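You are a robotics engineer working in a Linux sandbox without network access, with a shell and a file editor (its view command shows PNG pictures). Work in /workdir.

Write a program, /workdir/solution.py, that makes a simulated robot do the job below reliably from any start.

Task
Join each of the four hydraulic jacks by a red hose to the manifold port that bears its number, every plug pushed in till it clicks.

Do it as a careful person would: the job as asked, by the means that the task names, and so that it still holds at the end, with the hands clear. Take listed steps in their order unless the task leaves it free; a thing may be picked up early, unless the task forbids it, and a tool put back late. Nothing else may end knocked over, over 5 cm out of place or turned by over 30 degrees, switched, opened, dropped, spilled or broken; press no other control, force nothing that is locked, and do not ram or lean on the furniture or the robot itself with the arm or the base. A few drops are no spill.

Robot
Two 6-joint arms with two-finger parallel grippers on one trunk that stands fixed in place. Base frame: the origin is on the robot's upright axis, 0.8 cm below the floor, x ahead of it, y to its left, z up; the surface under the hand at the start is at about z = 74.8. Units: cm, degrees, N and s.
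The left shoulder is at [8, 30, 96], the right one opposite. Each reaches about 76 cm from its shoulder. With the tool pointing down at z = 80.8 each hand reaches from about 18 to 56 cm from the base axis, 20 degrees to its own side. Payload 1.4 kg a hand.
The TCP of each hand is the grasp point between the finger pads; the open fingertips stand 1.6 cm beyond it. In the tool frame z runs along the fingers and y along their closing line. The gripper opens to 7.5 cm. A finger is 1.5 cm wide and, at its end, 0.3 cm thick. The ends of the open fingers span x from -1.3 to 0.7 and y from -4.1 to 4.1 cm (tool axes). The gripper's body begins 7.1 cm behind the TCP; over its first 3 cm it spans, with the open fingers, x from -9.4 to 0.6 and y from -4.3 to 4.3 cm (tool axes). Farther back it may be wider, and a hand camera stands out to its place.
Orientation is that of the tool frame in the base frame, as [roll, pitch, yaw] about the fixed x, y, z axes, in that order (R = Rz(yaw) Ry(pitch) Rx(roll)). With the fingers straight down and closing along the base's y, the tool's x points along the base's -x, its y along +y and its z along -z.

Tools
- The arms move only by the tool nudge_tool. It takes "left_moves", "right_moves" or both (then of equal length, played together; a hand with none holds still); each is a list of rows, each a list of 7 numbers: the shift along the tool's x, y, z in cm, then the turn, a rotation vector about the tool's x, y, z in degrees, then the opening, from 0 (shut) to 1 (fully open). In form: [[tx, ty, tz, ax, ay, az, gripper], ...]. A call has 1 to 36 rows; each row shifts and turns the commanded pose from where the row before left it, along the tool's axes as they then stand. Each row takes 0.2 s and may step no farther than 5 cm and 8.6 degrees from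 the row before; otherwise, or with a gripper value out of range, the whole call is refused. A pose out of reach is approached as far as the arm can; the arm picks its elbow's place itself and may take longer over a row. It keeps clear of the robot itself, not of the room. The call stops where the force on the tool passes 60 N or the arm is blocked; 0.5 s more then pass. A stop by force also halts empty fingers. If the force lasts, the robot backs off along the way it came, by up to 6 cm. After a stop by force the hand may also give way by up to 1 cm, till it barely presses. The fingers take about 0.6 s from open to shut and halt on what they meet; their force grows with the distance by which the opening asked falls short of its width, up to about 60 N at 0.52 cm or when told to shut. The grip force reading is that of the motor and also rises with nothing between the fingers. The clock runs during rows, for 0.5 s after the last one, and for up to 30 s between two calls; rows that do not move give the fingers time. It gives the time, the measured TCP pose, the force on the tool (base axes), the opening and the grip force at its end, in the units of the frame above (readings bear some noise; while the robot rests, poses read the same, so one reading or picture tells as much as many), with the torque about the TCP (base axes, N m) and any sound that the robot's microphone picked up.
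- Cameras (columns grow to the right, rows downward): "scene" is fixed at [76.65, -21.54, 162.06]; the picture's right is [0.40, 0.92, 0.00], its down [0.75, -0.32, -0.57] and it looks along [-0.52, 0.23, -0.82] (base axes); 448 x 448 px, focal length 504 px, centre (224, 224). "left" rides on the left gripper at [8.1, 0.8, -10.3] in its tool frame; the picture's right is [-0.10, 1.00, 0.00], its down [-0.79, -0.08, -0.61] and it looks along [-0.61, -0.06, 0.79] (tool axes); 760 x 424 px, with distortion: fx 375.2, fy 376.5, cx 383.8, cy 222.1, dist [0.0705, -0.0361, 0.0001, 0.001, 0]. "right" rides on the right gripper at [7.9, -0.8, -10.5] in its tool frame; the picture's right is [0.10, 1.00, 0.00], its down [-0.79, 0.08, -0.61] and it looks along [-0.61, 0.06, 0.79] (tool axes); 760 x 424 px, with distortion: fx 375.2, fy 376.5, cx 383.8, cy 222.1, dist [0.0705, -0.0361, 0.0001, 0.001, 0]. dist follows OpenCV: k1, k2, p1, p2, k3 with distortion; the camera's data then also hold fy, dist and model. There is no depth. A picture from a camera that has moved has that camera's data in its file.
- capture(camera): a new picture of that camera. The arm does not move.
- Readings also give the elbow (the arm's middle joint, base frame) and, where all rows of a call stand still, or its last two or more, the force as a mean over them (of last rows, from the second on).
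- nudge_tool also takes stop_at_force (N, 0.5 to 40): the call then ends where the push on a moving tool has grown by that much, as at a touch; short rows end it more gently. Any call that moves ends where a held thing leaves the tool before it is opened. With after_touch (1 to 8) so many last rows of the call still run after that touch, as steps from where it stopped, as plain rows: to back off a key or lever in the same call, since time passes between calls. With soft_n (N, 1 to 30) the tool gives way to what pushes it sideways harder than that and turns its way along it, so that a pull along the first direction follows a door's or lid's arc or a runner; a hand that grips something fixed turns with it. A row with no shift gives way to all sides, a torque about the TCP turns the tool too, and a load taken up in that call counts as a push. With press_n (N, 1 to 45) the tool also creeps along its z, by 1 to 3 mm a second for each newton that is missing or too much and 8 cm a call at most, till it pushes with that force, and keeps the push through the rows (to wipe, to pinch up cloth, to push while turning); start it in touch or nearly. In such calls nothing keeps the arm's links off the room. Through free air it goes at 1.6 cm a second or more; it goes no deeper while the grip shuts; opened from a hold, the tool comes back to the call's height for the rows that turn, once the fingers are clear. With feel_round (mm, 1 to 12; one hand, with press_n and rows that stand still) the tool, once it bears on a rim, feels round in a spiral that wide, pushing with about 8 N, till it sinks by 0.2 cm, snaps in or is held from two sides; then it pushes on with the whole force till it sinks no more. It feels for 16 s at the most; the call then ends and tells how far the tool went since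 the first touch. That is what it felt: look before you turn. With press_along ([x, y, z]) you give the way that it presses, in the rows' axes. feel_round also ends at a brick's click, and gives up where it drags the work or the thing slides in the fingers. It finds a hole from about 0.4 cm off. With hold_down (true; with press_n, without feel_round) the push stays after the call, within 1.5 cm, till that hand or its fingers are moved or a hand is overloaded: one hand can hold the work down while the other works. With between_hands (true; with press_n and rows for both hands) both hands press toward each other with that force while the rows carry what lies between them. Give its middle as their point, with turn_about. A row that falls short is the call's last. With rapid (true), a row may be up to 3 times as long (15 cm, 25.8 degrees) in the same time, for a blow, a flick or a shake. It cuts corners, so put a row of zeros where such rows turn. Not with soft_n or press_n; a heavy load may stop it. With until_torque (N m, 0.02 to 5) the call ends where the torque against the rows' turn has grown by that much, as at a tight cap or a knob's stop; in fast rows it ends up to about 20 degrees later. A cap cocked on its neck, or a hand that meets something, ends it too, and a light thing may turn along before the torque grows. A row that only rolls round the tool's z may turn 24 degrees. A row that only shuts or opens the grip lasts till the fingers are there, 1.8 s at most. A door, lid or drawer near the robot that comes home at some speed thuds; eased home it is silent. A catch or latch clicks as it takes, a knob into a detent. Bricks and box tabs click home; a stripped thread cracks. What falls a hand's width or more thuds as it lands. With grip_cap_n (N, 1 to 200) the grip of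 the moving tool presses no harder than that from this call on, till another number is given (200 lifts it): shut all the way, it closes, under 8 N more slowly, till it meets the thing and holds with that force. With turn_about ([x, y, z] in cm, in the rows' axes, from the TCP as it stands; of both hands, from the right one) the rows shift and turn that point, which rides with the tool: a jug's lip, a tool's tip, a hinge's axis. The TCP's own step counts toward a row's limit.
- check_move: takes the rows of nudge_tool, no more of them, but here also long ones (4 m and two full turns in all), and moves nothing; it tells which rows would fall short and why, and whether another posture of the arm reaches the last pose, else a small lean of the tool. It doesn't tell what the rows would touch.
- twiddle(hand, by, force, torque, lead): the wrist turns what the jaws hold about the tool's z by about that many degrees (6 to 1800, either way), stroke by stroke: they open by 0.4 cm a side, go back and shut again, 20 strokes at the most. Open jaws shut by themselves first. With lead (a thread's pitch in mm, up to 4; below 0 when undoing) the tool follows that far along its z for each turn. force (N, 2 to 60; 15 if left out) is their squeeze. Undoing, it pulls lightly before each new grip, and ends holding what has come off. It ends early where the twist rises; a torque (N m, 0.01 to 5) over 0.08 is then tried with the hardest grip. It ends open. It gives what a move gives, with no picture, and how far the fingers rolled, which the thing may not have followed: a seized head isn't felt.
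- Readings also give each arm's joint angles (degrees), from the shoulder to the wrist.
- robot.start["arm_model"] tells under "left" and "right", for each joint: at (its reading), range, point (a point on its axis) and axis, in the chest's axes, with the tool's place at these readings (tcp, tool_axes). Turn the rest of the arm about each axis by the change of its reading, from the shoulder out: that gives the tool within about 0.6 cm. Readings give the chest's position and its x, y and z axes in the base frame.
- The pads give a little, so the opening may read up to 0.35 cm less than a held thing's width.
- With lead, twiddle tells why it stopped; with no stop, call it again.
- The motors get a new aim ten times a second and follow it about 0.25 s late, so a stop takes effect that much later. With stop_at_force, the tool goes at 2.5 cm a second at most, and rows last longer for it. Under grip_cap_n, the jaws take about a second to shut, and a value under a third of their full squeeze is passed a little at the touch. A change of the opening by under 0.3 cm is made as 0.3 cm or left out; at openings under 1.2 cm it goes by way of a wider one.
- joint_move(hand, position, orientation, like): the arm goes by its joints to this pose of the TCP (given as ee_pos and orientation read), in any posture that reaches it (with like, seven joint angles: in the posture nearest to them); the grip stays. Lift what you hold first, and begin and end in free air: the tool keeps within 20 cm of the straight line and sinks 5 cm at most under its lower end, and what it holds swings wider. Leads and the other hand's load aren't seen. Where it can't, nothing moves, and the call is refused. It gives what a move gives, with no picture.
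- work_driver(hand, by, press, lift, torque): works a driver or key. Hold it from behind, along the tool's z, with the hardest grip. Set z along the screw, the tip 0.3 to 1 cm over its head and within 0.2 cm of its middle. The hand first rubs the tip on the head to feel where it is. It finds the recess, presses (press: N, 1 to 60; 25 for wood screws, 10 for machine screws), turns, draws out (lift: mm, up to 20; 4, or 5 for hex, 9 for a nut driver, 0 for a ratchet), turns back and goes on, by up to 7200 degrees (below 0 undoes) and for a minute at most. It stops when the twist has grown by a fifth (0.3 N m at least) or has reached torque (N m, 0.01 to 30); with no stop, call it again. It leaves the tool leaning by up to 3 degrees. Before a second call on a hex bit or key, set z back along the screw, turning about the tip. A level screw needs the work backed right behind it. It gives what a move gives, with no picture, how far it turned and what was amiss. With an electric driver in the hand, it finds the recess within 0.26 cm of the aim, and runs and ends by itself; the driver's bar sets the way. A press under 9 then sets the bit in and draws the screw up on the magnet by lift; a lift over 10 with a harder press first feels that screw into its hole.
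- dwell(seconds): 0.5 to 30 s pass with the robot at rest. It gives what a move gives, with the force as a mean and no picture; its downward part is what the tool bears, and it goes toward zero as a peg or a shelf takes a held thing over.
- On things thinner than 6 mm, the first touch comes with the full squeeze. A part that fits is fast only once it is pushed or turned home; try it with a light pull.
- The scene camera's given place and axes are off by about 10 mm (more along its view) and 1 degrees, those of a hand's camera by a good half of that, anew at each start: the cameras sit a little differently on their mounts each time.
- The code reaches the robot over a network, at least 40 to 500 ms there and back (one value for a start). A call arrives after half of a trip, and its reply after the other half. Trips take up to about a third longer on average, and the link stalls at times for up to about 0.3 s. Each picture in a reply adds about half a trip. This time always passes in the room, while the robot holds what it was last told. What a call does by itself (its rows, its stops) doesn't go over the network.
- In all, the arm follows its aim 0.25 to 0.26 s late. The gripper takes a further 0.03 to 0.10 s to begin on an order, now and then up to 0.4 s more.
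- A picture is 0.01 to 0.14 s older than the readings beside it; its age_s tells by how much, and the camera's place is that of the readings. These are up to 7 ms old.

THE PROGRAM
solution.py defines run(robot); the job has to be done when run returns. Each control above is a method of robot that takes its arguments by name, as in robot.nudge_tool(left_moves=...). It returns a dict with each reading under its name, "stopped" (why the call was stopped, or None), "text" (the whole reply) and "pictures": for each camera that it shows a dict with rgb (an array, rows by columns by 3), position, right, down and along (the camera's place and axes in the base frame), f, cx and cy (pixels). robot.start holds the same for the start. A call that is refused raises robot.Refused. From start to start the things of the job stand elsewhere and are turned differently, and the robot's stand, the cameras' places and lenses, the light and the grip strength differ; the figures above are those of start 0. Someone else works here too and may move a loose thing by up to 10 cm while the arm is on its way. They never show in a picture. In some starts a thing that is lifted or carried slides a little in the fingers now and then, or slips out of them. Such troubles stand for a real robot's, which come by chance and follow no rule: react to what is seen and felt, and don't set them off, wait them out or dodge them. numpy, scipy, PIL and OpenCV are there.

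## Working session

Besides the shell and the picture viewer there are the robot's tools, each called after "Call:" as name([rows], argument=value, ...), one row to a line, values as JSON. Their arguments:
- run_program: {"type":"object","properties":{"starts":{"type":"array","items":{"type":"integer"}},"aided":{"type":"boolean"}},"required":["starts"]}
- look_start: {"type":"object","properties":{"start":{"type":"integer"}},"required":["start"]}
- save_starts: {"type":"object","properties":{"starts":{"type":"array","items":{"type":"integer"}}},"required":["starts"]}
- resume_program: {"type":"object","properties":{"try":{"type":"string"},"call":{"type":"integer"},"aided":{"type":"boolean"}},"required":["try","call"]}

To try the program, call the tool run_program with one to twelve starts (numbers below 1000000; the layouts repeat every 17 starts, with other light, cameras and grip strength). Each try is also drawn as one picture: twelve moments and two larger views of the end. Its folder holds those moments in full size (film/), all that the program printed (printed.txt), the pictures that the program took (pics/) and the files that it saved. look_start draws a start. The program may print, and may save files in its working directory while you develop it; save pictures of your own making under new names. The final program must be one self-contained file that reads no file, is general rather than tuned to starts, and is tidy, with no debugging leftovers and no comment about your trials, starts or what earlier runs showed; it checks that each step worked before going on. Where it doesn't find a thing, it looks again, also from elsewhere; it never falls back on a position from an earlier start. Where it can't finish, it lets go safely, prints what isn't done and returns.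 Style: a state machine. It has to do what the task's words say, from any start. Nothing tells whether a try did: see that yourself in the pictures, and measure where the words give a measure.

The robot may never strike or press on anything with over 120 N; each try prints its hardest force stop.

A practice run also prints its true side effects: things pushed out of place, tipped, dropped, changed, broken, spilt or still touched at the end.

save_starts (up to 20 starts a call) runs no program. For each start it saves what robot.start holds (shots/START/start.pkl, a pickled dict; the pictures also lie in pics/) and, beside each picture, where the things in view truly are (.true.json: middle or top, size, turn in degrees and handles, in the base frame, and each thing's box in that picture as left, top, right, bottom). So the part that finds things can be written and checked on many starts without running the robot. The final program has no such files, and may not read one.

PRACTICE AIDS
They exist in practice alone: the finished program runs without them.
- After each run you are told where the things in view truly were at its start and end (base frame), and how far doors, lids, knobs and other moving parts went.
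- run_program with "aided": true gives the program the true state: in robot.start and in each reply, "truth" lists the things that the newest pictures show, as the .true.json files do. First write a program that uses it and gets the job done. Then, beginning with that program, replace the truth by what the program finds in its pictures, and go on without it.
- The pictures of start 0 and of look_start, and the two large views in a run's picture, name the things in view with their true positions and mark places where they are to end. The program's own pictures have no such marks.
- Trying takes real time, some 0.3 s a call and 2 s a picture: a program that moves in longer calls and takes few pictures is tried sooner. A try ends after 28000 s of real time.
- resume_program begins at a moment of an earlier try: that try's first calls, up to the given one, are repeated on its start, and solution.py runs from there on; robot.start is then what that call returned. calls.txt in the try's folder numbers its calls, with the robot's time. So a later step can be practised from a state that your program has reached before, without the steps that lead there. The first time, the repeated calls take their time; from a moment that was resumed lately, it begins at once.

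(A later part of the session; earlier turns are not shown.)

View /workdir/runs/029_start102/film.png

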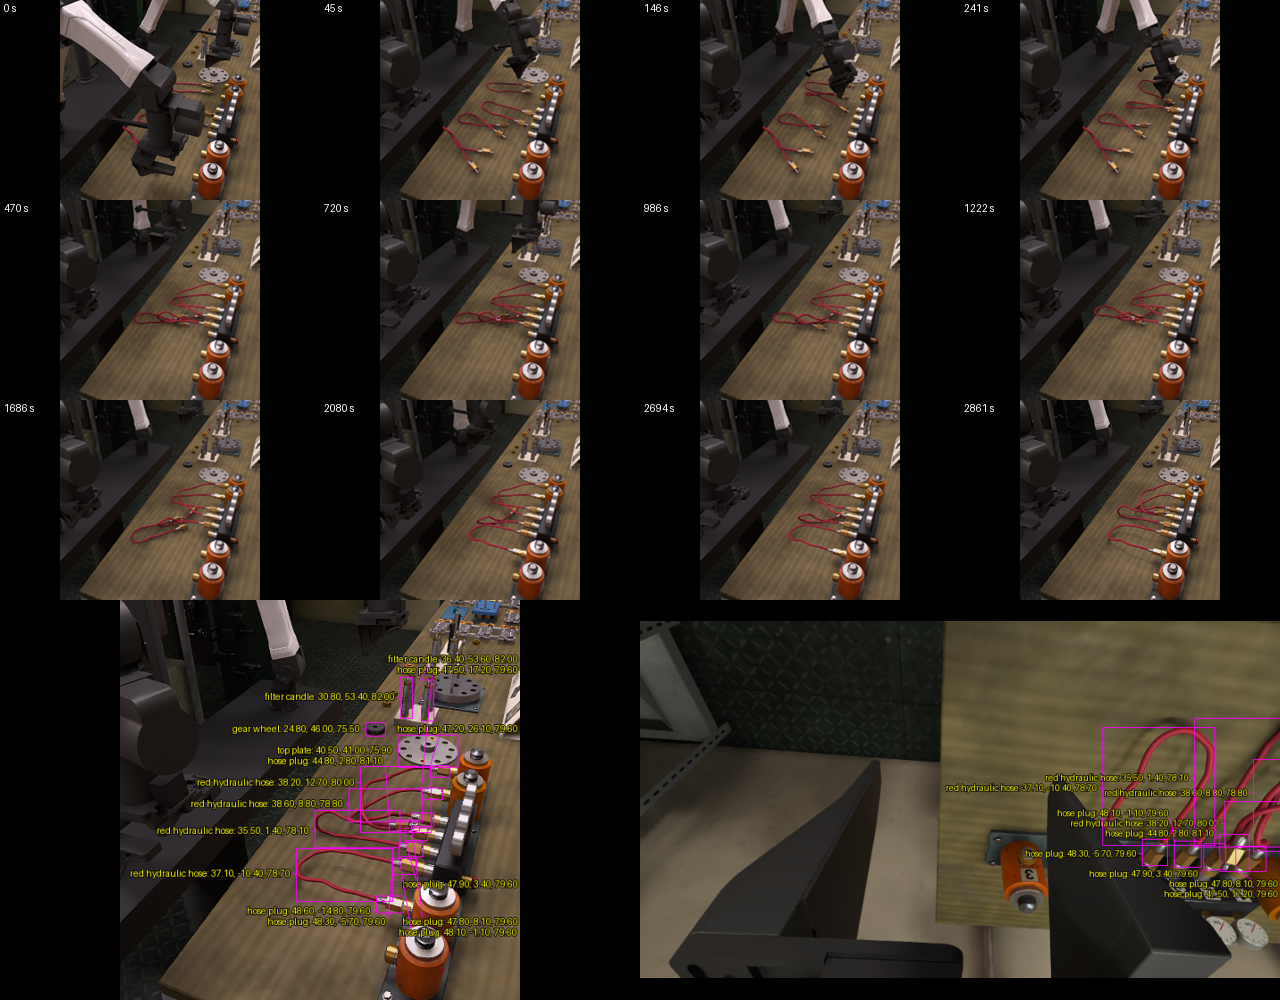

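View /workdir/runs/029_start103/film.png

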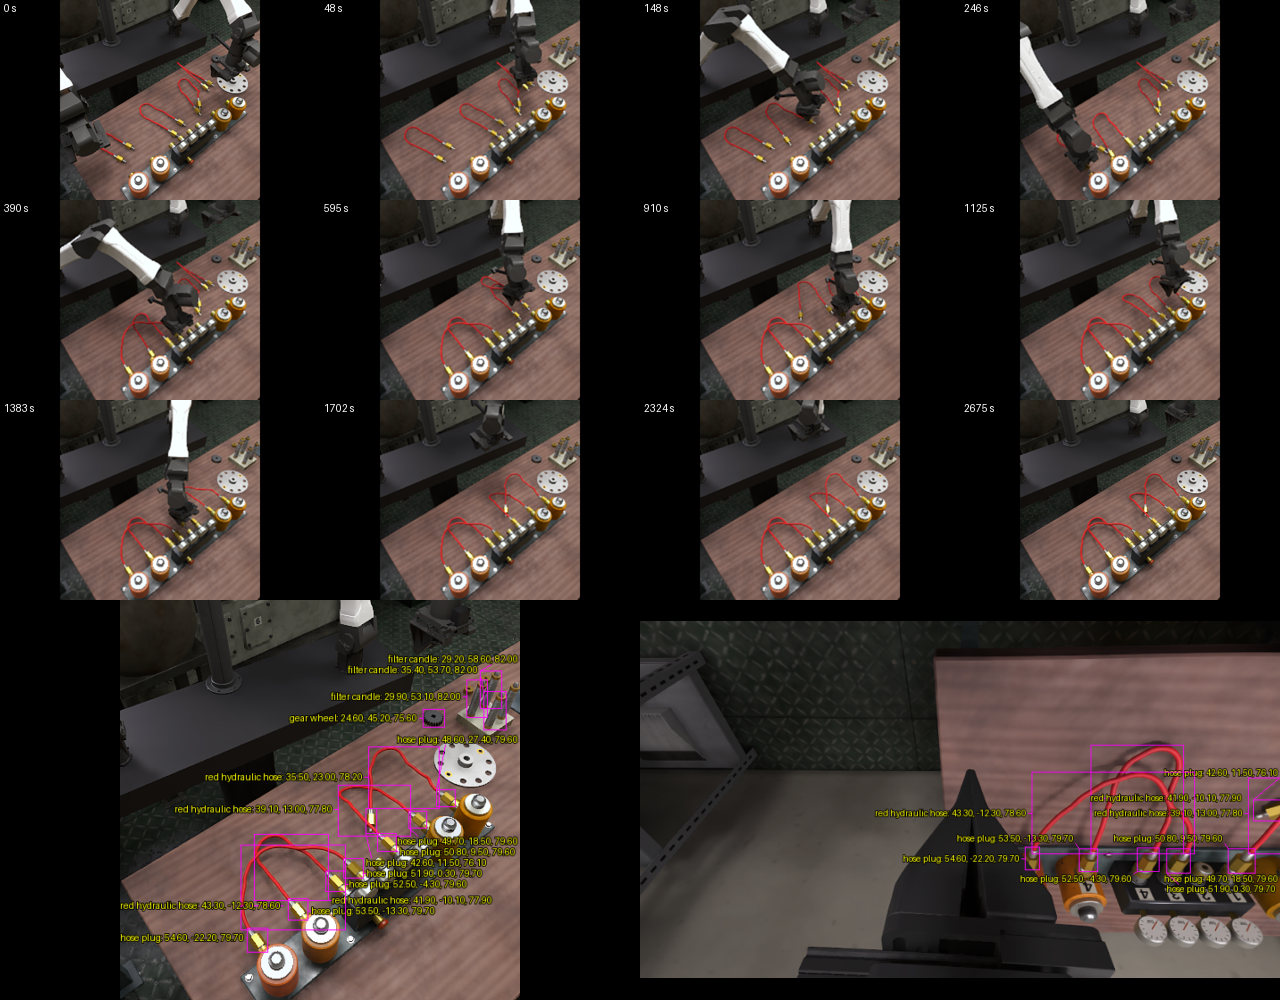

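```bash
cd /workdir && mkdir -p old/parts_029 && cp parts/*.py old/parts_029/ && cp solution.py old/solution_029.py && wc -l parts/*.py && cat parts/h_job.py
```

```text
  136 parts/a_geometry.py
  163 parts/b_rig.py
  170 parts/c_model.py
  164 parts/d_plug.py
   89 parts/e_survey.py
  245 parts/f_hose.py
  160 parts/g_arm.py
  291 parts/g_space.py
  506 parts/h_job.py
 1924 total


# ---------------------------------------------------------------- the job

CARRY_Z = 3.3
# Places to survey from: x, y to the arm's own side and z in the base frame, and the hand's tilt.
STATIONS = (([21, 14, 99], -3), ([33, 24, 96], 0), ([33, 2, 95], 2))
PUSHES = (3, 7, 11, 15, 19)  # the steady push grows by these steps (N)
SHOVES = ((28,), (34,), (33, 33), (39, 39), (45, 45))  # then come short shoves, a force for each row
AIMS = 0.13 * np.array([(0, 0), (0, 0), (0, -1), (0, 1), (1, 0), (-1, 0)])  # beside the bore's middle, miss by miss
TUG = 14  # the pull (N) that a plug has to stand if it seems home without a click
MOST_SETBACKS = 35


class Stuck(Exception):
    """The job cannot be finished."""


def unrolled(held):
    """A held plug's pose in the tool frame without its roll."""
    up = unit(np.cross(held[:3, 0], EY))
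    return pose(np.c_[held[:3, 0], np.cross(up, held[:3, 0]), up], held[:3, 3])


def straightening(plug):
    """The turn that lays a plug's axis along x."""
    return np.degrees(np.cross(plug[:3, 0], EX))


class Job:
    """The state machine: each state is a method that gives the next one."""

    def __init__(self, robot):
        self.robot = robot
        self.arms = [Arm(robot, side) for side in ("left", "right")]
        self.number, self.partner = {}, {}  # by socket: its number, and the other socket with that number
        self.seated = set()
        self.layout = self.step = self.pull = None  # the table as last seen, the step in hand, the drag planned for it
        self.plug = self.held = None  # the plug's pose on the table, and in the tool frame while it is held
        self.failures, self.drags, self.lays = (collections.Counter() for _ in range(3))  # by socket
        self.grip_costs = np.tile(GRIP_COSTS, (8, 1))  # by socket; they rise for grips that led nowhere
        self.shunned = []  # places where the fingers did not get hold of a hose, or to which a plug has been pulled
        self.setbacks = self.misses = 0

    def run(self):
        state = self.locate
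        try:
            while state is not None:
                debug_state(self, state)
                state = state()
        except (Stuck, self.robot.Refused, ValueError, LookupError, cv2.error) as trouble:
            self.give_up(trouble)

    # ---- helpers

    def use(self, arm):
        """Makes an arm the working one, with the other out of its way."""
        for other in self.arms:
            if other is not arm:
                other.park()
        self.arm = arm
        return arm

    def look(self, keep=0.0):
        return self.arm.place(self.arm.capture(), self.seated, keep, self.held)

    def setback(self, what, state):
        """Counts a detour and gives the state to go on with, unless there have been too many."""
        debug("SETBACK", what, loud=True)
        self.setbacks += 1
        if self.setbacks > MOST_SETBACKS:
            raise Stuck(what)
        return state

    def failure(self, what, state=None):
        """A setback that tells against the step in hand."""
        self.failures[self.step.socket] += 1
        self.grip_costs[self.step.socket, GRIPS.index(self.step.grip)] += 1
        return self.setback(what, state or self.survey)

    def wariness(self, step):
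        """What a step costs more because the like has been tried before."""
        lays = self.lays[step.socket] * (step.spot is not None or not step.hose.sure[step.end])
        return 6 * self.failures[step.socket] + 10 * lays ** 2 + 4 * self.drags[step.socket] * (step.trouble >= CROWDED)

    def best_drag(self, least):
        """The best drag of the chosen plug or, if nothing fixed bars it, of a loose one beside it; or None."""
        hoses, reach = self.layout.hoses, 4.5 * (self.step.trouble < BARRED)
        drags = [plan_drag(hoses, hose, end, self.arms, least, self.shunned)
                 for hose in hoses for end in hose.loose_ends() if apart(hose.plugs[end], self.plug) <= reach]
        return min(filter(None, drags), key=COST, default=None)

    def see_lying(self, near):
        """Looks at the chosen plug; near tells that it has just been seen from close by. Tells whether it shows."""
        view = self.look(0.7 * near)
        T, quality = fit_plug(view, self.plug, [0.3, 0.3, 0.2, 8, 4, 3] if near else [0.6, 0.6, 0.3, 10, 6, 7])
        if quality < 0.7:
            T, quality = max([(T, quality)] + find_plugs(view, self.plug[:2, 3], (2.5, 2.5)), key=lambda fit: fit[1])
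        debug("   lying q", round(quality, 2), view.marks_seen, T[:3, 3], euler(T))
        leeway = 1.0 if near and quality < 0.8 else 2.5
        shows = quality > 0.66 and plug_gap(T, self.plug) < leeway and T[2, 3] > PLUG_Z - 0.6
        if shows:
            self.plug = T
        return shows

    def come_over(self, hand_for, width):
        """Steers the open fingers by sight to above a pose that goes with the plug's. Tells whether it was seen."""
        arm = self.arm
        arm.opening = width / FULL_WIDTH
        stands = [shifted(hand_for(self.plug), 3.5 * EZ - EX)]
        stands += [shifted(grip_pose(self.plug, *way), 9 * EZ - 2 * EX) for way in ((0, 5), (35, 15), (-35, 15))]
        for stand in stands:
            if arm.room(stand) > 2 and rig_distance(apply(stand, hand_points(width))) > 0.3:
                arm.travel(shifted(stand, (CRUISE_Z - 2 - stand[2, 3]) * EZ))
                arm.move(stand, step=2)
                if self.see_lying(False):
                    break
        else:
            return False
        if stand is not stands[0]:
            arm.move(shifted(hand_for(self.plug), 7 * EZ - EX))
        for _ in range(4):
            arm.move(shifted(hand_for(self.plug), 2.6 * EZ), step=1.5)
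            self.see_lying(True)
            miss = (hand_for(self.plug) - arm.tool())[:2, 3]
            debug("   miss", miss)
            if np.linalg.norm(miss) < 0.45 and abs(miss @ self.plug[:2, 1]) < 0.2:
                break
        return True

    def lower(self, goal):
        """Lowers the hand slowly, but not on against something in the way. Tells whether it got near enough."""
        arm = self.arm
        for above, near in ((0.5, 0), (0, 0.32), (0, 0.4), (0, 0.4)):
            aim = shifted(goal, above * EZ)
            moved = arm.move(aim, step=0.7)
            debug("   down", (arm.tool() - aim)[:3, 3])
            if not moved or arm.distance(aim) < near or (arm.tool() - aim)[2, 3] > 0.8:
                break
        return np.linalg.norm((arm.tool() - goal)[:3, 3] / [1, 1, 0.7]) < 1

    def insertion_pose(self, depth, offset=(0, 0)):
        """The hand's pose with the tip of the held plug at a depth in its socket."""
        return pose(None, MOUTHS[self.step.socket] + [depth - NIPPLE_END, *offset]) @ inv(unrolled(self.held))

    def see_held(self, keep=0.7, give=0):
        """Looks at the plug in the hand. Gives its pose in the rig frame, or None unless it is held well.

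        Under load the pads may give by some more degrees."""
        arm = self.arm
        if not 1.5 < arm.width < 2.5:
            return None
        view = self.look(keep)
        T, quality = track_plug(view, arm.tool() @ self.held)
        debug("   held q", round(quality, 2), "n", view.marks_seen, "tip", tip_of(T) - MOUTHS[self.step.socket], "ang", euler(T), "H", -inv(unrolled(inv(arm.tool()) @ T))[:3, 3], "tilt %.1f" % np.degrees(np.arcsin((inv(arm.tool()) @ T)[2, 0])), "w", arm.width)
        if quality < 0.55:
            return None
        change = inv(arm.tool() @ self.held) @ T
        change = np.r_[change[:3, 3], rotvec(change[:3, :3])]
        small = np.linalg.norm(change[:3]) < 0.2 and np.linalg.norm(change[3:]) < 3
        self.held = self.held @ twist(change * (0.5 if small else 1.0))
        back, _, up = inv(unrolled(self.held))[:3, 3] * [-1, 1, 1]
        tilt = np.degrees(np.arcsin(self.held[2, 0]))
        return arm.tool() @ self.held if 0.4 < back < 2.1 and up < 1.35 and 22 - give < tilt < 41 + give else None

    def see_depth(self, keep):
        """How deep the held plug's tip is in its socket; minus infinity if it is not held well or not in line."""
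        plug = self.see_held(keep, 6)
        in_line = plug is not None and np.linalg.norm((tip_of(plug) - MOUTHS[self.step.socket])[1:]) < 0.8
        return tip_of(plug)[0] if in_line else -np.inf

    def press(self, forces, axes, lag):
        """Presses the held plug along its socket with these forces in turn. Tells whether the arm kept it up."""
        arm = self.arm
        tip = MOUTHS[self.step.socket] + (tip_of(arm.tool() @ self.held)[0] + 0.3) * EX
        goal = pose(axes, tip - axes @ tip_of(self.held))
        commands = [arm.loaded(goal, lag, tip, force) for force in forces]
        return arm.play(commands, 14.9, 25.7, rapid=True) if forces[0] > forces[-1] else arm.play(commands)

    def ease(self, first, last, lag):
        """Takes the force on the held plug down from one value to another, where it stands."""
        arm = self.arm
        tip = tip_of(arm.tool() @ self.held)
        arm.play([arm.loaded(arm.tool(), lag, tip, force) for force in [*range(first - 4, last, -4), last, last]])

    def let_go(self, width=GRIP_WIDTH + 0.3):
        """Opens the fingers and draws them off, up and back."""
        arm = self.arm
        arm.grip(width / FULL_WIDTH)
        self.held = None
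        arm.move(shifted(arm.tool(), [-0.3, 0, 3]), shifted(arm.tool(), [-2, 0, 7]), step=2)

    def put_down(self, spot):
        """Lays what the hand holds on the table."""
        arm = self.arm
        _, tilt, back = self.step.grip
        goal = shifted(grip_pose(spot, 0, min(tilt, 30), back or 3 * (arm.width < 1.5)), 0.25 * EZ)
        arm.travel(shifted(goal, (CARRY_Z - goal[2, 3]) * EZ), CARRY_Z, step=2.5)
        arm.move(shifted(goal, 2 * EZ), step=1.5)
        self.lower(goal)
        self.let_go()
        self.layout.note_move([self.plug], [spot])

    def put_back(self):
        """Draws what the hand holds away from the rig and lays it on a free spot."""
        arm = self.arm
        arm.move(shifted(arm.tool(), min(0, -7 - arm.tool()[0, 3]) * EX), step=1)
        self.put_down(free_spot(self.layout.hoses, self.step.hose, self.step.end, [arm]))

    def check_seats(self, view, sockets):
        """Strikes off the sockets that a view shows empty or with the plug short of home. Gives those it can't tell."""
        unknown = set()
        for socket in sockets:
            T, quality = socket_plug(view, socket)
            debug("   seated", socket, "q", round(quality, 2), view.marks_seen, tip_of(T) - MOUTHS[socket], euler(T), bore_shows(view, socket))
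            if tip_of(T)[0] < SEATED_DEPTH - 0.4 if quality > 0.65 else bore_shows(view, socket):
                self.seated.discard(socket)
            elif quality <= 0.65:
                unknown.add(socket)
        return unknown

    # ---- states

    def locate(self):
        """Finds the rig from each hand's camera, calibrates the arms on it and reads the numbers."""
        votes = np.zeros((8, 4))
        for arm in self.arms[::-1]:
            self.use(arm)
            arm.opening = 1.0
            for position in ([25, 22, 99], [30, 10, 95], [35, 25, 93]):
                arm.move(arm.from_base(position, 0))
                if arm.calibration.observe_fingers(arm.capture(), arm.seat, arm.width):
                    break
            views = [self.find_rig(arm)]
            for position, tilt, yaw in (([-22, 22, 19], 5, -15), ([-10, 16, 9], 25, -25), ([-10, 14, 7], 30, 15)):
                goal = pose(hand_axes(tilt, arm.sign * yaw), np.multiply(position, [1, arm.sign, 1]))
                if arm.room(goal) > 5:
                    arm.move(goal)
                    view = arm.capture_past_fingers()
                    views.append(arm.place(view, self.seated, first=search_rig(view) if len(views) < 2 else None))
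            for view in views:
                for socket, scores in view.numbers.items():
                    votes[socket] += scores - scores.min()
            debug("calib", [v.marks_seen for v in views], arm.calibration.x[:18])
        if (votes.max(1) == 0).any():
            return self.setback("not all numbers could be read", self.locate)
        jacks, ports = (group[linear_sum_assignment(-votes[group].T)[1]].tolist()
                        for group in (np.flatnonzero(IS_JACK), np.flatnonzero(~IS_JACK)))
        self.number = dict(zip(jacks + ports, [1, 2, 3, 4] * 2))
        self.partner = dict(zip(jacks + ports, ports + jacks))
        debug("partners", jacks, ports)
        return self.survey

    def find_rig(self, arm):
        fresh = arm.calibration
        for position, tilt in (([30, 8, 100], 10), ([28, 18, 101], 12), ([28, 0, 100], 8), ([24, 8, 104], 16)):
            arm.move(arm.from_base(position, tilt))
            view = arm.capture_past_fingers()
            marks = search_rig(view)
            if marks is not None:
                arm.calibration = copy.deepcopy(fresh)
                if arm.place(view, self.seated, first=marks).marks_seen >= 8:
                    return view
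                arm.calibration = fresh
        raise Stuck("the jacks and the manifold were not found")

    def survey(self):
        """Finds the loose plugs and follows their hoses, from as many places as it takes to be sure."""
        if len(self.seated) == 8 or any(arm.pops for arm in self.arms):
            return self.inspect
        sightings = []
        aside = np.random.default_rng(self.setbacks).uniform(-3, 3, 3) * [1, 1, 0] * (self.setbacks > 0)
        arms = sorted(self.arms, key=lambda arm: arm is not self.arm)
        for (position, tilt), arm in itertools.product(STATIONS, arms):
            self.use(arm).opening = 1.0 if arm.opening > 0.2 else 0.0
            arm.travel(arm.from_base(position + aside, tilt))
            view = arm.place(arm.capture_past_fingers(), self.seated)
            hanging = [socket_plug(view, socket) for socket in self.failures if socket not in self.seated]
            lying = [fit for fit in find_plugs(view) if not behind_socket(view, fit[0], self.seated)]
            found = distinct(lying + [fit for fit in hanging if fit[1] > 0.72])
            view.hose_cost = hose_map(view, [T for T, _ in found] + [seated_pose(socket) for socket in self.seated])
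            sightings.append((view, found))
            layout = Layout(sightings, self.seated, self.partner, self.layout)
            debug("survey", arm.side, view.marks_seen, "missing", layout.missing, "surplus", layout.surplus, "sure", [int(layout.sure(i)) for i in range(len(layout.ends))], [round(c - layout.ranked[0][0]) for c, _ in layout.ranked[1:3]])
            enough = len(sightings) > 1 or self.layout is not None
            if enough and not layout.missing and all(all(hose.sure) for hose in layout.hoses):
                break
        debug_layout(layout, sightings)
        self.layout = layout
        if layout.surplus > 0 and self.seated:
            return self.inspect
        return self.choose

    def choose(self):
        """Picks the next plug and its socket, and whether the plug has to be pulled clear first."""
        joined = [hose.sockets for hose in self.layout.hoses if not hose.loose_ends()]
        if any(self.partner[first] != second for first, second in joined):
            return self.setback("a hose seems to join different numbers", self.survey)
        planner = Planner(self.layout.hoses, self.partner, self.arms, self.grip_costs)
        steps = [step for step in planner.options(planner.hoses) if step.hose.sure[step.end] is not None]
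        steps.sort(key=lambda step: (not step.hose.sure[step.end], step.cost + self.wariness(step)))
        debug("options", [(s.socket, s.arm.side[0] + 'P' * (s.spot is not None), round(s.cost), round(s.trouble), s.grip) for s in steps[:12]])
        for step in steps:
            self.step, self.plug, self.misses = step, step.hose.plugs[step.end], 0
            drags = self.drags[step.socket]
            debug("chose", self.plug[:3, 3], round(heading(self.plug)), "for", step.socket, step.grip, round(step.trouble), step.spot is not None and step.spot[:2, 3], "" if step.hose.sure[step.end] else "UNSURE")
            needed = step.trouble >= BARRED or self.failures[step.socket] > 2 * drags + (step.trouble < CROWDED)
            if needed or (step.trouble >= CROWDED and drags < 2):
                self.pull = self.best_drag(2 + 2.5 * (drags % 3))
                if self.pull is not None and (needed or self.pull.cost < CROWDED / 2):
                    return self.drag
            if step.trouble < BARRED:
                return self.grasp
        return self.setback("no plug can be got at", self.survey)

    def drag(self):
        """Takes a plug that is hemmed in, or the one in its way, by its ferrule or its hose and pulls it clear."""
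        _, seen, arm, pinch, motion = self.pull
        self.plug = seen
        self.drags[self.step.socket] += 1
        self.use(arm)

        def hand_for(plug):
            return shifted(pinch, (plug - seen)[:3, 3] * [1, 1, 0])

        debug("drag", arm.side, pinch[:2, 3], round(euler(pinch)[2]), "plug", seen[:2, 3], "to", (motion @ seen)[:2, 3], round(euler(motion)[2]), round(self.pull.cost))
        self.come_over(hand_for, PINCH_WIDTH)
        lag = arm.lag()
        if self.lower(hand_for(self.plug)):
            arm.grip(0.0, PINCH_FORCE)
            debug("   pinched", arm.width)
        holds = 0.25 < arm.width < (1.5 if apart(pinch, seen) < 4 else 0.95)
        if holds:
            arm.move(shifted(motion @ hand_for(self.plug), 0.5 * EZ), step=0.8, lag=lag)
            self.layout.note_move([seen], [motion @ seen])
        self.shunned.append(motion @ seen if holds else pinch)
        self.let_go(PINCH_WIDTH)
        return self.setback("a plug stays hemmed in", self.survey)

    def grasp(self):
        """Takes the plug, by its hexagon where there is room, draws it away from the rig and lifts it."""
        step, grip = self.step, self.step.grip
        arm, width = self.use(step.arm), grip_width(grip)
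        if not self.come_over(lambda plug: grip_pose(plug, *grip), width):
            return self.failure("the plug is no longer where it was")
        goal, lag = shifted(grip_pose(self.plug, *grip), -0.05 * grip.back * EZ), arm.lag()
        balls = clutter(self.layout.hoses, step.hose, step.end)
        if Room([shifted(goal, -0.2 * EX)], width - 0.4).trouble(balls)[0] >= BARRED:
            step.hose.plugs[step.end] = self.plug
            return self.failure("there is no room for the fingers", self.choose)
        if not self.lower(goal):
            self.let_go(width)
            self.grip_costs[step.socket, GRIPS.index(grip)] += 10
            return self.failure("the fingers did not get down to the plug")
        arm.grip(0.0, PINCH_FORCE if grip.back else FULL_FORCE)
        roll = 30 * (arm.width < 2 * HEX_FLAT)
        self.held = inv(grip_pose(pose(), 0, grip.tilt, grip.back)) @ twist([-0.25, 0, 0, roll, 0, 0])
        out = shifted(goal, way_out(self.plug, np.vstack(balls[:2])))
        arm.move(shifted(out, 0.4 * EZ), shifted(out, 3.5 * EZ), step=1.2, lag=lag)
        debug("   lifted", (arm.tool() - out)[:3, 3] - 3.5 * EZ, arm.width)
        if arm.width < (0.25 if grip.back else 0.9) or (arm.tool() - out)[2, 3] < 2.1:
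            return self.recover
        if step.spot is None and grip in PUSHING_GRIPS and can_push(arm, step.socket) and step.hose.sure[step.end]:
            return self.recover if self.see_held(0.5) is None else self.carry
        return self.lay

    def lay(self):
        """Lays the plug ready for later, or where its hose shows better, or for a better grip or the other arm."""
        step = self.step
        arms = [arm for arm in self.arms if arm is step.arm or not can_push(step.arm, step.socket)]
        self.put_down(free_spot(self.layout.hoses, step.hose, step.end, arms) if step.spot is None else step.spot)
        self.lays[step.socket] += 1
        self.grip_costs[step.socket] += 15 * LAYING_ONLY * (step.grip not in PUSHING_GRIPS)
        if self.lays[step.socket] > 2:
            return self.setback("a plug does not stay where it is laid", self.survey)
        return self.survey

    def carry(self):
        """Brings the plug before its socket. It swings past it to push a loose other end out of the way."""
        arm, step = self.arm, self.step
        stops = [self.insertion_pose(-2.5, (0, 2.5))]
        swing = min(8 - step.hose.gap(1 - step.end, seated_pose(step.socket)), 4.5)
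        if len(step.hose.loose_ends()) == 2 and swing > 2:
            stops.insert(0, self.insertion_pose(-3.5, ((2 * step.end - 1) * swing, 2.5)))
        for stop in stops:
            if arm.room(stop) > 3:
                arm.travel(stop, CARRY_Z, step=2.5)
                debug("   carried", (arm.tool() - stop)[:3, 3])
                if arm.width < 1.5 or arm.distance(stop) > 3:
                    return self.recover
        return self.recover if self.see_held(0.0) is None else self.align

    def align(self):
        """Steers the tip by sight onto the socket's axis, till it stands just before the bore."""
        offset = AIMS[self.misses]
        for depth in (-1.7, -0.9) + (-0.4,) * 6:
            self.arm.move(self.insertion_pose(depth, offset), step=1)
            plug = self.see_held()
            if plug is None:
                return self.recover
            tip = tip_of(plug) - MOUTHS[self.step.socket]
            if tip[0] > -0.7 and np.linalg.norm(tip[1:] - offset) < 0.11 and np.linalg.norm(straightening(plug)) < 2:
                break
        return self.push if np.linalg.norm(tip[1:]) < 0.6 else self.recover

    def push(self):
        """Slides the tip into the bore, then pushes the plug straight in, harder and harder, till it clicks."""
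        arm = self.arm
        lag, clicks, unloaded = arm.lag(), arm.clicks, copy.deepcopy(arm.calibration)
        for aim in (0.35, 0.5, 0.5):
            arm.move(self.insertion_pose(aim, AIMS[self.misses]), step=0.4)
            depth = self.see_depth(0.7)
            if not -1 < depth < 0.25:
                break
        kept, shoves, home = 0, list(SHOVES), False
        for _ in range(len(SHOVES) * (len(PUSHES) + 1)):
            if home or not shoves or depth < (0.03 * kept - 0.15 if kept > 5 else -1):
                break
            if kept <= 0:
                axes, trim = self.insertion_pose(0)[:3, :3], np.zeros(3)
            trim = np.clip(trim + 0.6 * straightening(arm.tool() @ self.held) * (kept > 0), -7, 7)
            force = next((force for force in PUSHES if force > kept), kept)
            shove = shoves.pop(0) if force == kept else ()
            kept = force * self.press([*shove, force, force], rot(trim) @ axes, lag)
            debug("  push", force, shove, "kept", kept, "click", arm.clicks - clicks, "trim", trim)
            debug_stat(arm.clicks > clicks, self.step.socket, force, shove, self.misses)
            home = arm.clicks > clicks
            depth = depth if home else self.see_depth(0.5)
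            if not home and sum(shove) > 30 and depth > SEATED_DEPTH - 0.1:
                self.ease(kept, -TUG, lag)
                kept, depth = -TUG, self.see_depth(0.3)
                home = depth > SEATED_DEPTH - 0.15
                debug("TUG", home, loud=True)
        self.ease(kept, 0, lag)
        arm.calibration = unloaded
        return self.release if home or arm.clicks > clicks else self.withdraw

    def withdraw(self):
        """Draws a plug that did not go in back from its socket, to aim anew."""
        self.misses += 1
        debug("MISS", self.step.socket, loud=True)
        for _ in range(2):
            self.see_held(0.3)
            self.arm.move(self.insertion_pose(-1.7), step=0.6)
        if self.see_depth(0.3) > SEATED_DEPTH - 0.15:
            return self.release
        return self.recover if self.misses == len(AIMS) or self.see_held() is None else self.align

    def release(self):
        """Lets go of the plug that has clicked, and sees that it stays."""
        socket = self.step.socket
        self.let_go()
        self.seated.add(socket)
        self.layout.note_move(self.step.hose.plugs, self.step.after.plugs)
        self.check_seats(self.look(), [socket])
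        return self.survey if socket in self.seated else self.failure("the plug did not stay in")

    def recover(self):
        """After a poor grip or a slip: lays down what is still held, or opens the empty hand."""
        if self.arm.width < 0.25:
            self.let_go()
            return self.failure("the plug slipped out of the fingers")
        self.put_back()
        return self.failure("the plug was not held well")

    def inspect(self):
        """Looks closely at every plug that has been pushed in."""
        before, popped = set(self.seated), any(arm.pops for arm in self.arms)
        for arm in self.arms:
            arm.pops = 0
        for pair in ({0, 1}, {2, 3}, {4, 5}, {6, 7}):
            unknown = pair & self.seated
            for aside in (0, 3, -3):
                if unknown:
                    goal = pose(hand_axes(20), [-4, SOCKET_Y[list(pair)].mean() + aside, CRUISE_Z])
                    arm = self.use(max(self.arms, key=lambda arm: min(arm.room(goal), 20) + (arm is self.arm)))
                    arm.opening = 1.0
                    arm.travel(goal)
                    unknown = self.check_seats(self.look(), unknown)
        if popped or before != self.seated:
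            self.failures.update(before - self.seated)
            return self.setback("a plug has come out", self.survey)
        return self.finish if len(self.seated) == 8 else self.choose

    def finish(self):
        """Takes both hands away from the work."""
        for arm in self.arms:
            arm.park()
        print("All four jacks are joined to their ports.")

    def give_up(self, trouble):
        """Tells what is left to do, lays down what is held and takes both hands away."""
        left = ", ".join(f"{'jack' if IS_JACK[socket] else 'port'} {number}"
                         for socket, number in self.number.items() if socket not in self.seated)
        print(f"Not done: {trouble}. Still without a plug: {left or 'none' if self.number else 'all jacks and ports'}.")
        if self.held is not None:
            self.put_back()
        elif self.arm.opening == 0 and self.arm.width > 0.25:
            self.let_go(PINCH_WIDTH)
        for arm in self.arms:
            arm.park()


def run(robot):
    Job(robot).run()
```

```bash
cd /workdir && cat parts/g_space.py
```

```text
# ---------------------------------------------------------------- room for the hand, and the order of the work

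GRIP_BACK, GRIP_UP = 1.5, 0.74  # the TCP behind and over the middle of a held hexagon
PAD_AHEAD = 0.7  # the middle of the pads before the TCP
GRIP_WIDTH = 3.15
PINCH_WIDTH, PINCH_FORCE = 2.4, 25  # for taking a hose or a ferrule
# A way to take a plug: the fingers' turn against its axis, their tilt and their distance behind the hexagon.
# Tilted further, they stand back from the rig; upright, they reach nearer to the robot.
Grip = collections.namedtuple("Grip", "turn tilt back")
PUSHING_GRIPS = [Grip(turn, tilt, 0) for tilt in (30, 36) for turn in (0, -12, 12, -24, 24)]
UPRIGHT = 8
GRIPS = PUSHING_GRIPS + [Grip(turn, tilt, back) for tilt, back in ((UPRIGHT, 0), (30, 1.8), (30, 3.8))
                         for turn in (0, -18, 18)]
LAYING_ONLY = np.array([grip not in PUSHING_GRIPS for grip in GRIPS])
GRIP_COSTS = 25 * LAYING_ONLY + [0.12 * abs(turn) + 0.3 * max(0, tilt - 30) + 4 * back for turn, tilt, back in GRIPS]
CROWDED, BARRED = 30.0, 100.0  # what a grip costs with a loose thing, or a fixed thing, in the way
WORK_WIDTH = 27.0  # plugs are laid no farther from the rig's middle
READY_GAPS = np.array([5, 6.5, 8, 9.5])  # a loose end that lies so far beside its mate's socket stays about where it is

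# An end of a hose is taken to its socket, or laid ready on a spot; after is the hose as it is then likely to lie.
Step = collections.namedtuple("Step", "cost trouble hose end socket spot after arm grip")
# A plug is pulled over the table: the hand takes its ferrule or its hose at a pose and makes a motion.
Drag = collections.namedtuple("Drag", "cost plug arm pinch motion")
COST = operator.itemgetter(0)


def grip_pose(plug, turn=0, tilt=30, back=0):
    """The hand's pose on a plug, whatever the plug's roll."""
    pitch = -np.degrees(np.arcsin(plug[2, 0]))
    level = pose(rot(EZ * heading(plug)) @ rot(EY * pitch * (abs(pitch) > 4)), plug[:3, 3])
    pads = level @ pose(rot(EZ * turn), (PAD_AHEAD - GRIP_BACK - back) * EX)
    return pads @ pose(hand_axes(tilt), [-PAD_AHEAD, 0, GRIP_UP])


def grip_width(grip):
    return PINCH_WIDTH if grip.back else GRIP_WIDTH + 0.03 * abs(grip.turn)


@functools.lru_cache(None)
def hand_points(width):
    """Points on the fingers and the gripper's body, in the tool frame."""
    behind = np.arange(-1.6, 10, 0.6)
    front = np.interp(behind, [-1.6, 2.1, 5.5, 7.1], [-0.5, -3.9, -9, -9.4])
    thickness = np.interp(behind, [-1.6, 1.16, 4.33, 5.3], [0.3, 0.75, 2.06, 2.6])
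    return np.array([[x, side * (width / 2 + out), -z] for z, edge, thick in zip(behind, front, thickness)
                     for x in np.linspace(edge, 0.6, 5) for out in (0, thick) for side in (-1, 1)])


def plug_balls(plug):
    """A plug as a row of balls: x, y, z and radius."""
    places = np.outer([-2.4, -1.7, -0.7, 0, 0.7, 1.7, 2.4], EX)
    return np.c_[apply(plug, places), [FERRULE_RADIUS] * 2 + [HEX_CORNER] * 3 + [NIPPLE_RADIUS] * 2]


def hose_balls(hose, end=None, skip=7.0):
    """The fixed, hanging and lying parts of a hose as balls, without the plug and the first stretch at an end."""
    run = HOSE_STEP * np.arange(len(hose.line))
    doubt = np.minimum(0.15 * np.minimum(run, run[::-1]), 0 if hose.traced else 1.5)
    balls = np.c_[hose.line_from(end), HOSE_RADIUS + doubt][run >= (0 if end is None else skip)]
    hangs = balls[:, 2] > PLUG_Z + 0.6
    fixed, lying = [balls[:0]], [balls[~hangs]]
    for other in {0, 1} - {end}:
        (lying if hose.sockets[other] is None else fixed).append(plug_balls(hose.plugs[other]))
    return np.vstack(fixed), balls[hangs], np.vstack(lying)


def clutter(hoses, own, end, skip=7.0):
    """The balls of all hoses that an end of one of them has to mind."""
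    by_hose = [hose_balls(hose, end if hose is own else None, skip) for hose in hoses]
    return [np.vstack(balls) for balls in zip(*by_hose)]


def ball_distance(clouds, balls):
    """The least distance from each cloud of points to balls; points without a height count at any height."""
    gaps = cdist(clouds.reshape(-1, clouds.shape[-1]), balls[:, :clouds.shape[-1]]) - balls[:, 3]
    return gaps.reshape(len(clouds), -1).min(1, initial=9.0)


def rig_distance(clouds):
    x, y, z = np.moveaxis(clouds, -1, 0)
    aside = np.abs(y[..., None] - SOCKET_Y)
    jacks = np.maximum(np.hypot(x - 5, aside[..., IS_JACK].min(-1)) - JACK_RADIUS, z - 7)
    sockets = np.maximum(np.hypot(aside.min(-1), z) - 1.3, -x)
    manifold, plate = np.maximum(3.25 - x, z - 10), np.maximum(1 - x, z - TABLE_Z - 1.2)
    return np.min([jacks, sockets, manifold, plate], (0, -1))


class Room:
    """The room that the hand needs to come down to each of some poses, and to lift a plug from there."""

    def __init__(self, hands, widths, plugs=()):
        widths = np.broadcast_to(widths, len(hands))
        tips = np.array([[x, y, 1.6] for x in (-0.5, 0.6) for y in np.linspace(-0.5, 0.5, 7)])
        self.points = np.array([apply(hand, hand_points(width)) for hand, width in zip(hands, widths)])
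        self.column = np.array([apply(hand, tips * [1, width + 0.3, 1])[:, :2] for hand, width in zip(hands, widths)])
        if plugs:
            self.column = np.hstack([self.column, [plug_balls(plug)[:-2, :2] for plug in plugs]])
        self.rig = rig_distance(self.points)

    @classmethod
    def for_grips(cls, plugs, grips=GRIPS):
        return cls(*zip(*[(grip_pose(plug, *grip), grip_width(grip), plug) for plug in plugs for grip in grips]))

    def trouble(self, balls, rig=True):
        """What each pose costs for the things that are near."""
        fixed, hanging, lying = balls
        hard = np.minimum(ball_distance(self.points, fixed), self.rig if rig else 9)
        high = np.min([ball_distance(self.column, hanging) - 0.9, ball_distance(self.column, fixed) - 0.15,
                       2 * ball_distance(self.points, hanging) + 0.5], 0)
        low = ball_distance(self.column, lying) - 0.15
        return (np.select([hard < 0.2, high < 0, low < 0], [BARRED, 1.5 * CROWDED, CROWDED], 0)
                + 10 * np.maximum(0, 1 - hard) + 8 * np.maximum(0, np.maximum(1.3 - high, 0.9 - low)))


def way_out(plug, overhead):
    """The shift along the table after which a plug rises without catching on the sockets or what hangs from them."""
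    shifts = np.outer(np.arange(0, 4.1, 0.5), -plug[:3, 0] * [1, 1, 0])
    gaps = ball_distance(plug_balls(plug)[-3:, :2] + shifts[:, None, :2], overhead)
    shift = shifts[np.minimum(gaps, 1.2).argmax()]
    return shift - max(0.5, (tip_of(plug) + shift)[0] + 1.5) * EX


def reach_trouble(arm, hand):
    room = arm.room(hand, shifted(hand, 7 * EZ))
    return BARRED if room < 3 else 0.2 * max(0, 25 - room) + 0.3 * max(0, -arm.sign * hand[1, 3] - 3)


def can_push(arm, socket):
    return arm.room(grip_pose(seated_pose(socket))) >= 20


class Planner:
    """Shares out the hoses as they lie, and orders the plugs so that each is likely to lie free in its turn."""

    def __init__(self, hoses, partner, arms, grip_costs):
        self.arms, self.grip_costs = arms, grip_costs
        self.hoses = tuple(sorted(hoses, key=lambda hose: -sum(hose.plugs)[1, 3]))
        pairs = sorted({tuple(sorted(pair)) for pair in partner.items()}, key=lambda pair: -SOCKET_Y[list(pair)].sum())
        begun = [next((pair for pair in pairs if set(pair) & set(hose.sockets)), None) for hose in self.hoses]
        free = (pair for pair in pairs if pair not in begun)
        self.pairs = [pair or next(free) for pair in begun]
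        for method in (self.rest, self.moves, self.snag, self.room, self.nearness, self.fetch):
            setattr(self, method.__name__, functools.lru_cache(None)(method))

    def options(self, hoses):
        """The steps that could come next, each with the cost of it and of all that follows."""
        risk = self.risk(hoses)
        for k, (hose, pair) in enumerate(zip(hoses, self.pairs)):
            for end, socket, spot, bring, after in self.moves(hose, pair):
                nearness, fetch = np.array([self.nearness(hose, end, other) for other in hoses]), self.fetch(hose, end)
                costs = np.minimum(nearness, 0.8 * BARRED).sum(0)[:, None] + fetch + bring + self.grip_costs[socket]
                arm, grip = divmod(costs[0].argmin(), len(GRIPS))
                cost = costs.min((1, 2)).mean() + risk + sum(self.snag(hose, after, other) for other in hoses)
                cost += 0.97 * self.rest(hoses[:k] + (after,) + hoses[k + 1:])
                trouble = nearness[:, 0, grip].max() + fetch[arm, grip]
                yield Step(cost, trouble, hose, end, socket, spot, after, self.arms[arm], GRIPS[grip])

    def rest(self, hoses):
        return min((step.cost for step in self.options(hoses)), default=0.0)

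    @staticmethod
    def risk(hoses):
        """What half-joined hoses cost: they may be mixed up, and a loose end may be hemmed in between seated plugs."""
        seated = SOCKET_Y[[socket for hose in hoses for socket in hose.sockets if socket is not None]]
        begun = [(SOCKET_Y[hose.sockets[1 - end]], 1 - 2 * end)
                 for hose in hoses for end in hose.loose_ends() if hose.sockets[1 - end] is not None]
        return (sum(1 + 15 * (abs(side * (seated - y) - 5) < 4.5).any() for y, side in begun)
                + 10 * sum(abs(a - b) < 6 for (a, _), (b, _) in itertools.combinations(begun, 2)))

    def moves(self, hose, pair):
        """What can be done with a hose: the end, its socket, a spot or None, the cost by arm and the hose afterwards.

        A spot lies beside the socket for the other end or, to undo a crossing, beside the other end itself."""
        moves, crossed = [], hose.sockets == [None, None] and hose.traced and hose.crossed()
        for end in hose.loose_ends():
            socket = pair[1 - end] if pair[end] in hose.sockets else pair[end]
            goal, mate = seated_pose(socket), hose.plugs[1 - end] if crossed else seated_pose(sum(pair) - socket)
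            cost = self.upset(hose, end, goal, 2) + 70 * crossed
            moves.append((end, socket, None, cost + self.bring(goal), hose.after(end, goal, socket)))
            if hose in self.hoses and (crossed or not 4 < hose.gap(end, mate) < 11):
                places = np.clip(mate[1, 3] + (1 - 2 * end) * (READY_GAPS + 2 * crossed), -WORK_WIDTH, WORK_WIDTH)
                spots = [pose(None, [x, y, PLUG_Z]) for y in places for x in (-5, -8, -11)]
                usual = spots[2 + len(hose.loose_ends()) + crossed]
                costs = 0.3 * spot_trouble(self.hoses, hose, end, spots)
                costs += [6 + 0.12 * plug_gap(usual, spot) + self.upset(hose, end, spot, 4 + 3 * crossed)
                          for spot in spots]
                spot = spots[costs.argmin()]
                if costs.min() < 40:
                    moves.append((end, socket, spot, costs.min() + self.bring(spot), hose.after(end, spot)))
        return moves

    @staticmethod
    def snag(hose, after, other):
        """What it costs that a loose hose, as it is moved, takes along the loose end of a half-joined one."""
        if len(hose.loose_ends()) < 2 or len(other.loose_ends()) != 1:
            return 0
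        touching = hose.line[cdist(hose.line, other.line).min(1) < 2]
        return 2 * min(cdist(touching, after.line).min(1).max(initial=0), 10)

    @staticmethod
    def upset(hose, end, goal, least):
        """What it costs that a loose other end is pulled along, or twists the hose with less than some gap."""
        if hose.sockets[1 - end] is not None:
            return 0
        gap = hose.gap(1 - end, goal)
        return 12 * max(0, least - gap) + 0.5 * max(0, gap - np.interp(gap, LANDING[0], LANDING[1]))

    def room(self, hose, end):
        return Room.for_grips(hose.guesses if hose.sure[end] is None else [hose.plugs[end]])

    def nearness(self, hose, end, other):
        """What each grip costs for another hose, by each place where a plug may lie."""
        balls = hose_balls(other, end if other is hose else None)
        return self.room(hose, end).trouble(balls, other is hose).reshape(-1, len(GRIPS))

    def fetch(self, hose, end):
        """By arm, the cost of reaching each grip on a plug."""
        hands = [grip_pose(hose.plugs[end], *grip) for grip in GRIPS]
        return np.array([[reach_trouble(arm, hand) for hand in hands] for arm in self.arms])

    def bring(self, goal):
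        """By arm, the cost of bringing a plug to a pose; an arm that does not reach it has to hand the plug over."""
        rooms = np.array([[arm.room(grip_pose(goal))] for arm in self.arms])
        return np.where(rooms < 20, 25, 0.1 * np.maximum(0, 60 - rooms))


def pinches(hoses, hose, end, arms):
    """The ways to take hold of a plug's ferrule or of its hose: the cost, the arm and the hand's pose."""
    plug, line = hose.plugs[end], hose.line_from(end)
    holds = [(0.0, apply(plug, -2.6 * EX), plug[:3, 0])]
    holds += [(k * HOSE_STEP, line[k], line[k - 2] - line[k + 2]) for k in range(3, 20, 2)]
    for (length, point, way), turn, arm in itertools.product(holds, (0, -20, 20), arms):
        level = pose(rot(EZ * (np.degrees(np.arctan2(way[1], way[0])) + turn)), [*point[:2], PLUG_Z - 0.2])
        hands = [level @ pose(hand_axes(tilt), [-PAD_AHEAD, 0, GRIP_UP]) for tilt in (30, UPRIGHT)]
        hand = max(hands, key=lambda hand: min(arm.room(shifted(hand, -2 * EX)), 10))
        cost = Room([hand], PINCH_WIDTH).trouble(clutter(hoses, hose, end, length + 5))[0] + reach_trouble(arm, hand)
        if cost < BARRED:
            yield cost + 1.5 * length + 0.1 * abs(turn), arm, hand


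def plan_drag(hoses, hose, end, arms, least, shunned):
    """The best way to pull a plug clear by at least some distance, or None. It keeps off the shunned places."""
    def shun(T):
        return 20 * sum(apart(T, place) < 2.5 for place in shunned)

    plug, tied = hose.plugs[end], hose.sockets[1 - end] is not None
    holds = [(cost + shun(hand), arm, hand) for cost, arm, hand in pinches(hoses, hose, end, arms)]
    balls, bend = clutter(hoses, hose, end, HOSE_LENGTH / 2), hose.line_from(end)[len(hose.line) * 2 // 5] * [1, 1, 0]
    drags = []
    # A hose gives easily round its bend, but springs back from a pull along it unless it is loose at both ends.
    for turn, back in itertools.product(range(-42, 43, 3), (0.5,) if tied else (0.5, 4, 7)):
        motion = pose(rot(EZ * turn), bend - back * EX) @ pose(None, -bend)
        motion = shifted(motion, min(0, 0.5 - tip_of(motion @ plug)[0]) * EX)
        way = (motion @ plug - plug)[:3, 3]
        places = [shifted(motion @ plug, -spring * unit(way)) for spring in (0.3, 1.3)]
        trouble = Room.for_grips(places).trouble(balls).reshape(2, -1).min(1).mean()
        gaps = ball_distance(np.linspace(plug_balls(plug), plug_balls(places[0]), 12)[..., :2], balls[2])
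        sweeps = gaps.min() < min(gaps[0] - 0.3, 0.5)
        strain = tied * max(0, abs(hose.gap(1 - end, places[1]) - 9) - 5)
        for cost, arm, hand in sorted(holds, key=COST)[:4]:
            path = [shifted(motion @ hand, share * (hand - motion @ hand)[:3, 3]) for share in np.linspace(0, 0.8, 5)]
            worst = Room(path, 1.0).trouble((*balls[:2], balls[2][:0])).max()
            if max(worst, trouble) < BARRED and np.linalg.norm(way) > least:
                cost = trouble + 0.5 * (cost + shun(places[0])) + 0.2 * worst + CROWDED * sweeps + 6 * strain
                drags.append(Drag(cost + 0.4 * np.linalg.norm(way), plug, arm, hand, motion))
    return next((drag for drag in sorted(drags, key=COST) if drag.arm.room(drag.motion @ drag.pinch) > 3), None)


def spot_trouble(hoses, hose, end, spots):
    """What it costs to lay a plug on each of some spots and to take it from there again."""
    room = Room([grip_pose(spot) for spot in spots], GRIP_WIDTH + 1.5, spots)
    return room.trouble(clutter(hoses, hose, end, HOSE_LENGTH / 2))


def free_spot(hoses, hose, end, arms):
    """A pose on the table, near where a plug lay but away from the others, at which each of these arms can take it."""
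    if hose.sockets[1 - end] is None:
        rests = [pose(None, [x, y, PLUG_Z]) for x in (-4, -8, -12, -16)
                 for y in np.linspace(-WORK_WIDTH, WORK_WIDTH, 37)]
    else:
        rests = [shifted(trailing_pose(end, hose.plugs[1 - end], gap), -1.2 * EX) for gap in np.arange(5, 15.1, 0.5)]
    spots = [pose(rot(EZ * heading(rest) / 2), rest[:3, 3]) for rest in rests]
    balls = clutter(hoses, hose, end, HOSE_LENGTH / 2)
    costs = Room.for_grips(rests, PUSHING_GRIPS[:3]).trouble(balls).reshape(len(rests), -1).min(1)
    costs += 0.5 * spot_trouble(hoses, hose, end, spots) + [0.5 * plug_gap(spot, hose.plugs[end]) for spot in spots]
    for plug in (other.plugs[k] for other in hoses if other is not hose for k in other.loose_ends()):
        costs += [2 * max(0, 7 - apart(spot, plug)) for spot in spots]
    in_reach = (spots[k] for k in costs.argsort() if all(arm.room(grip_pose(spots[k])) > 18 for arm in arms))
    return next(in_reach, hose.plugs[end])
```

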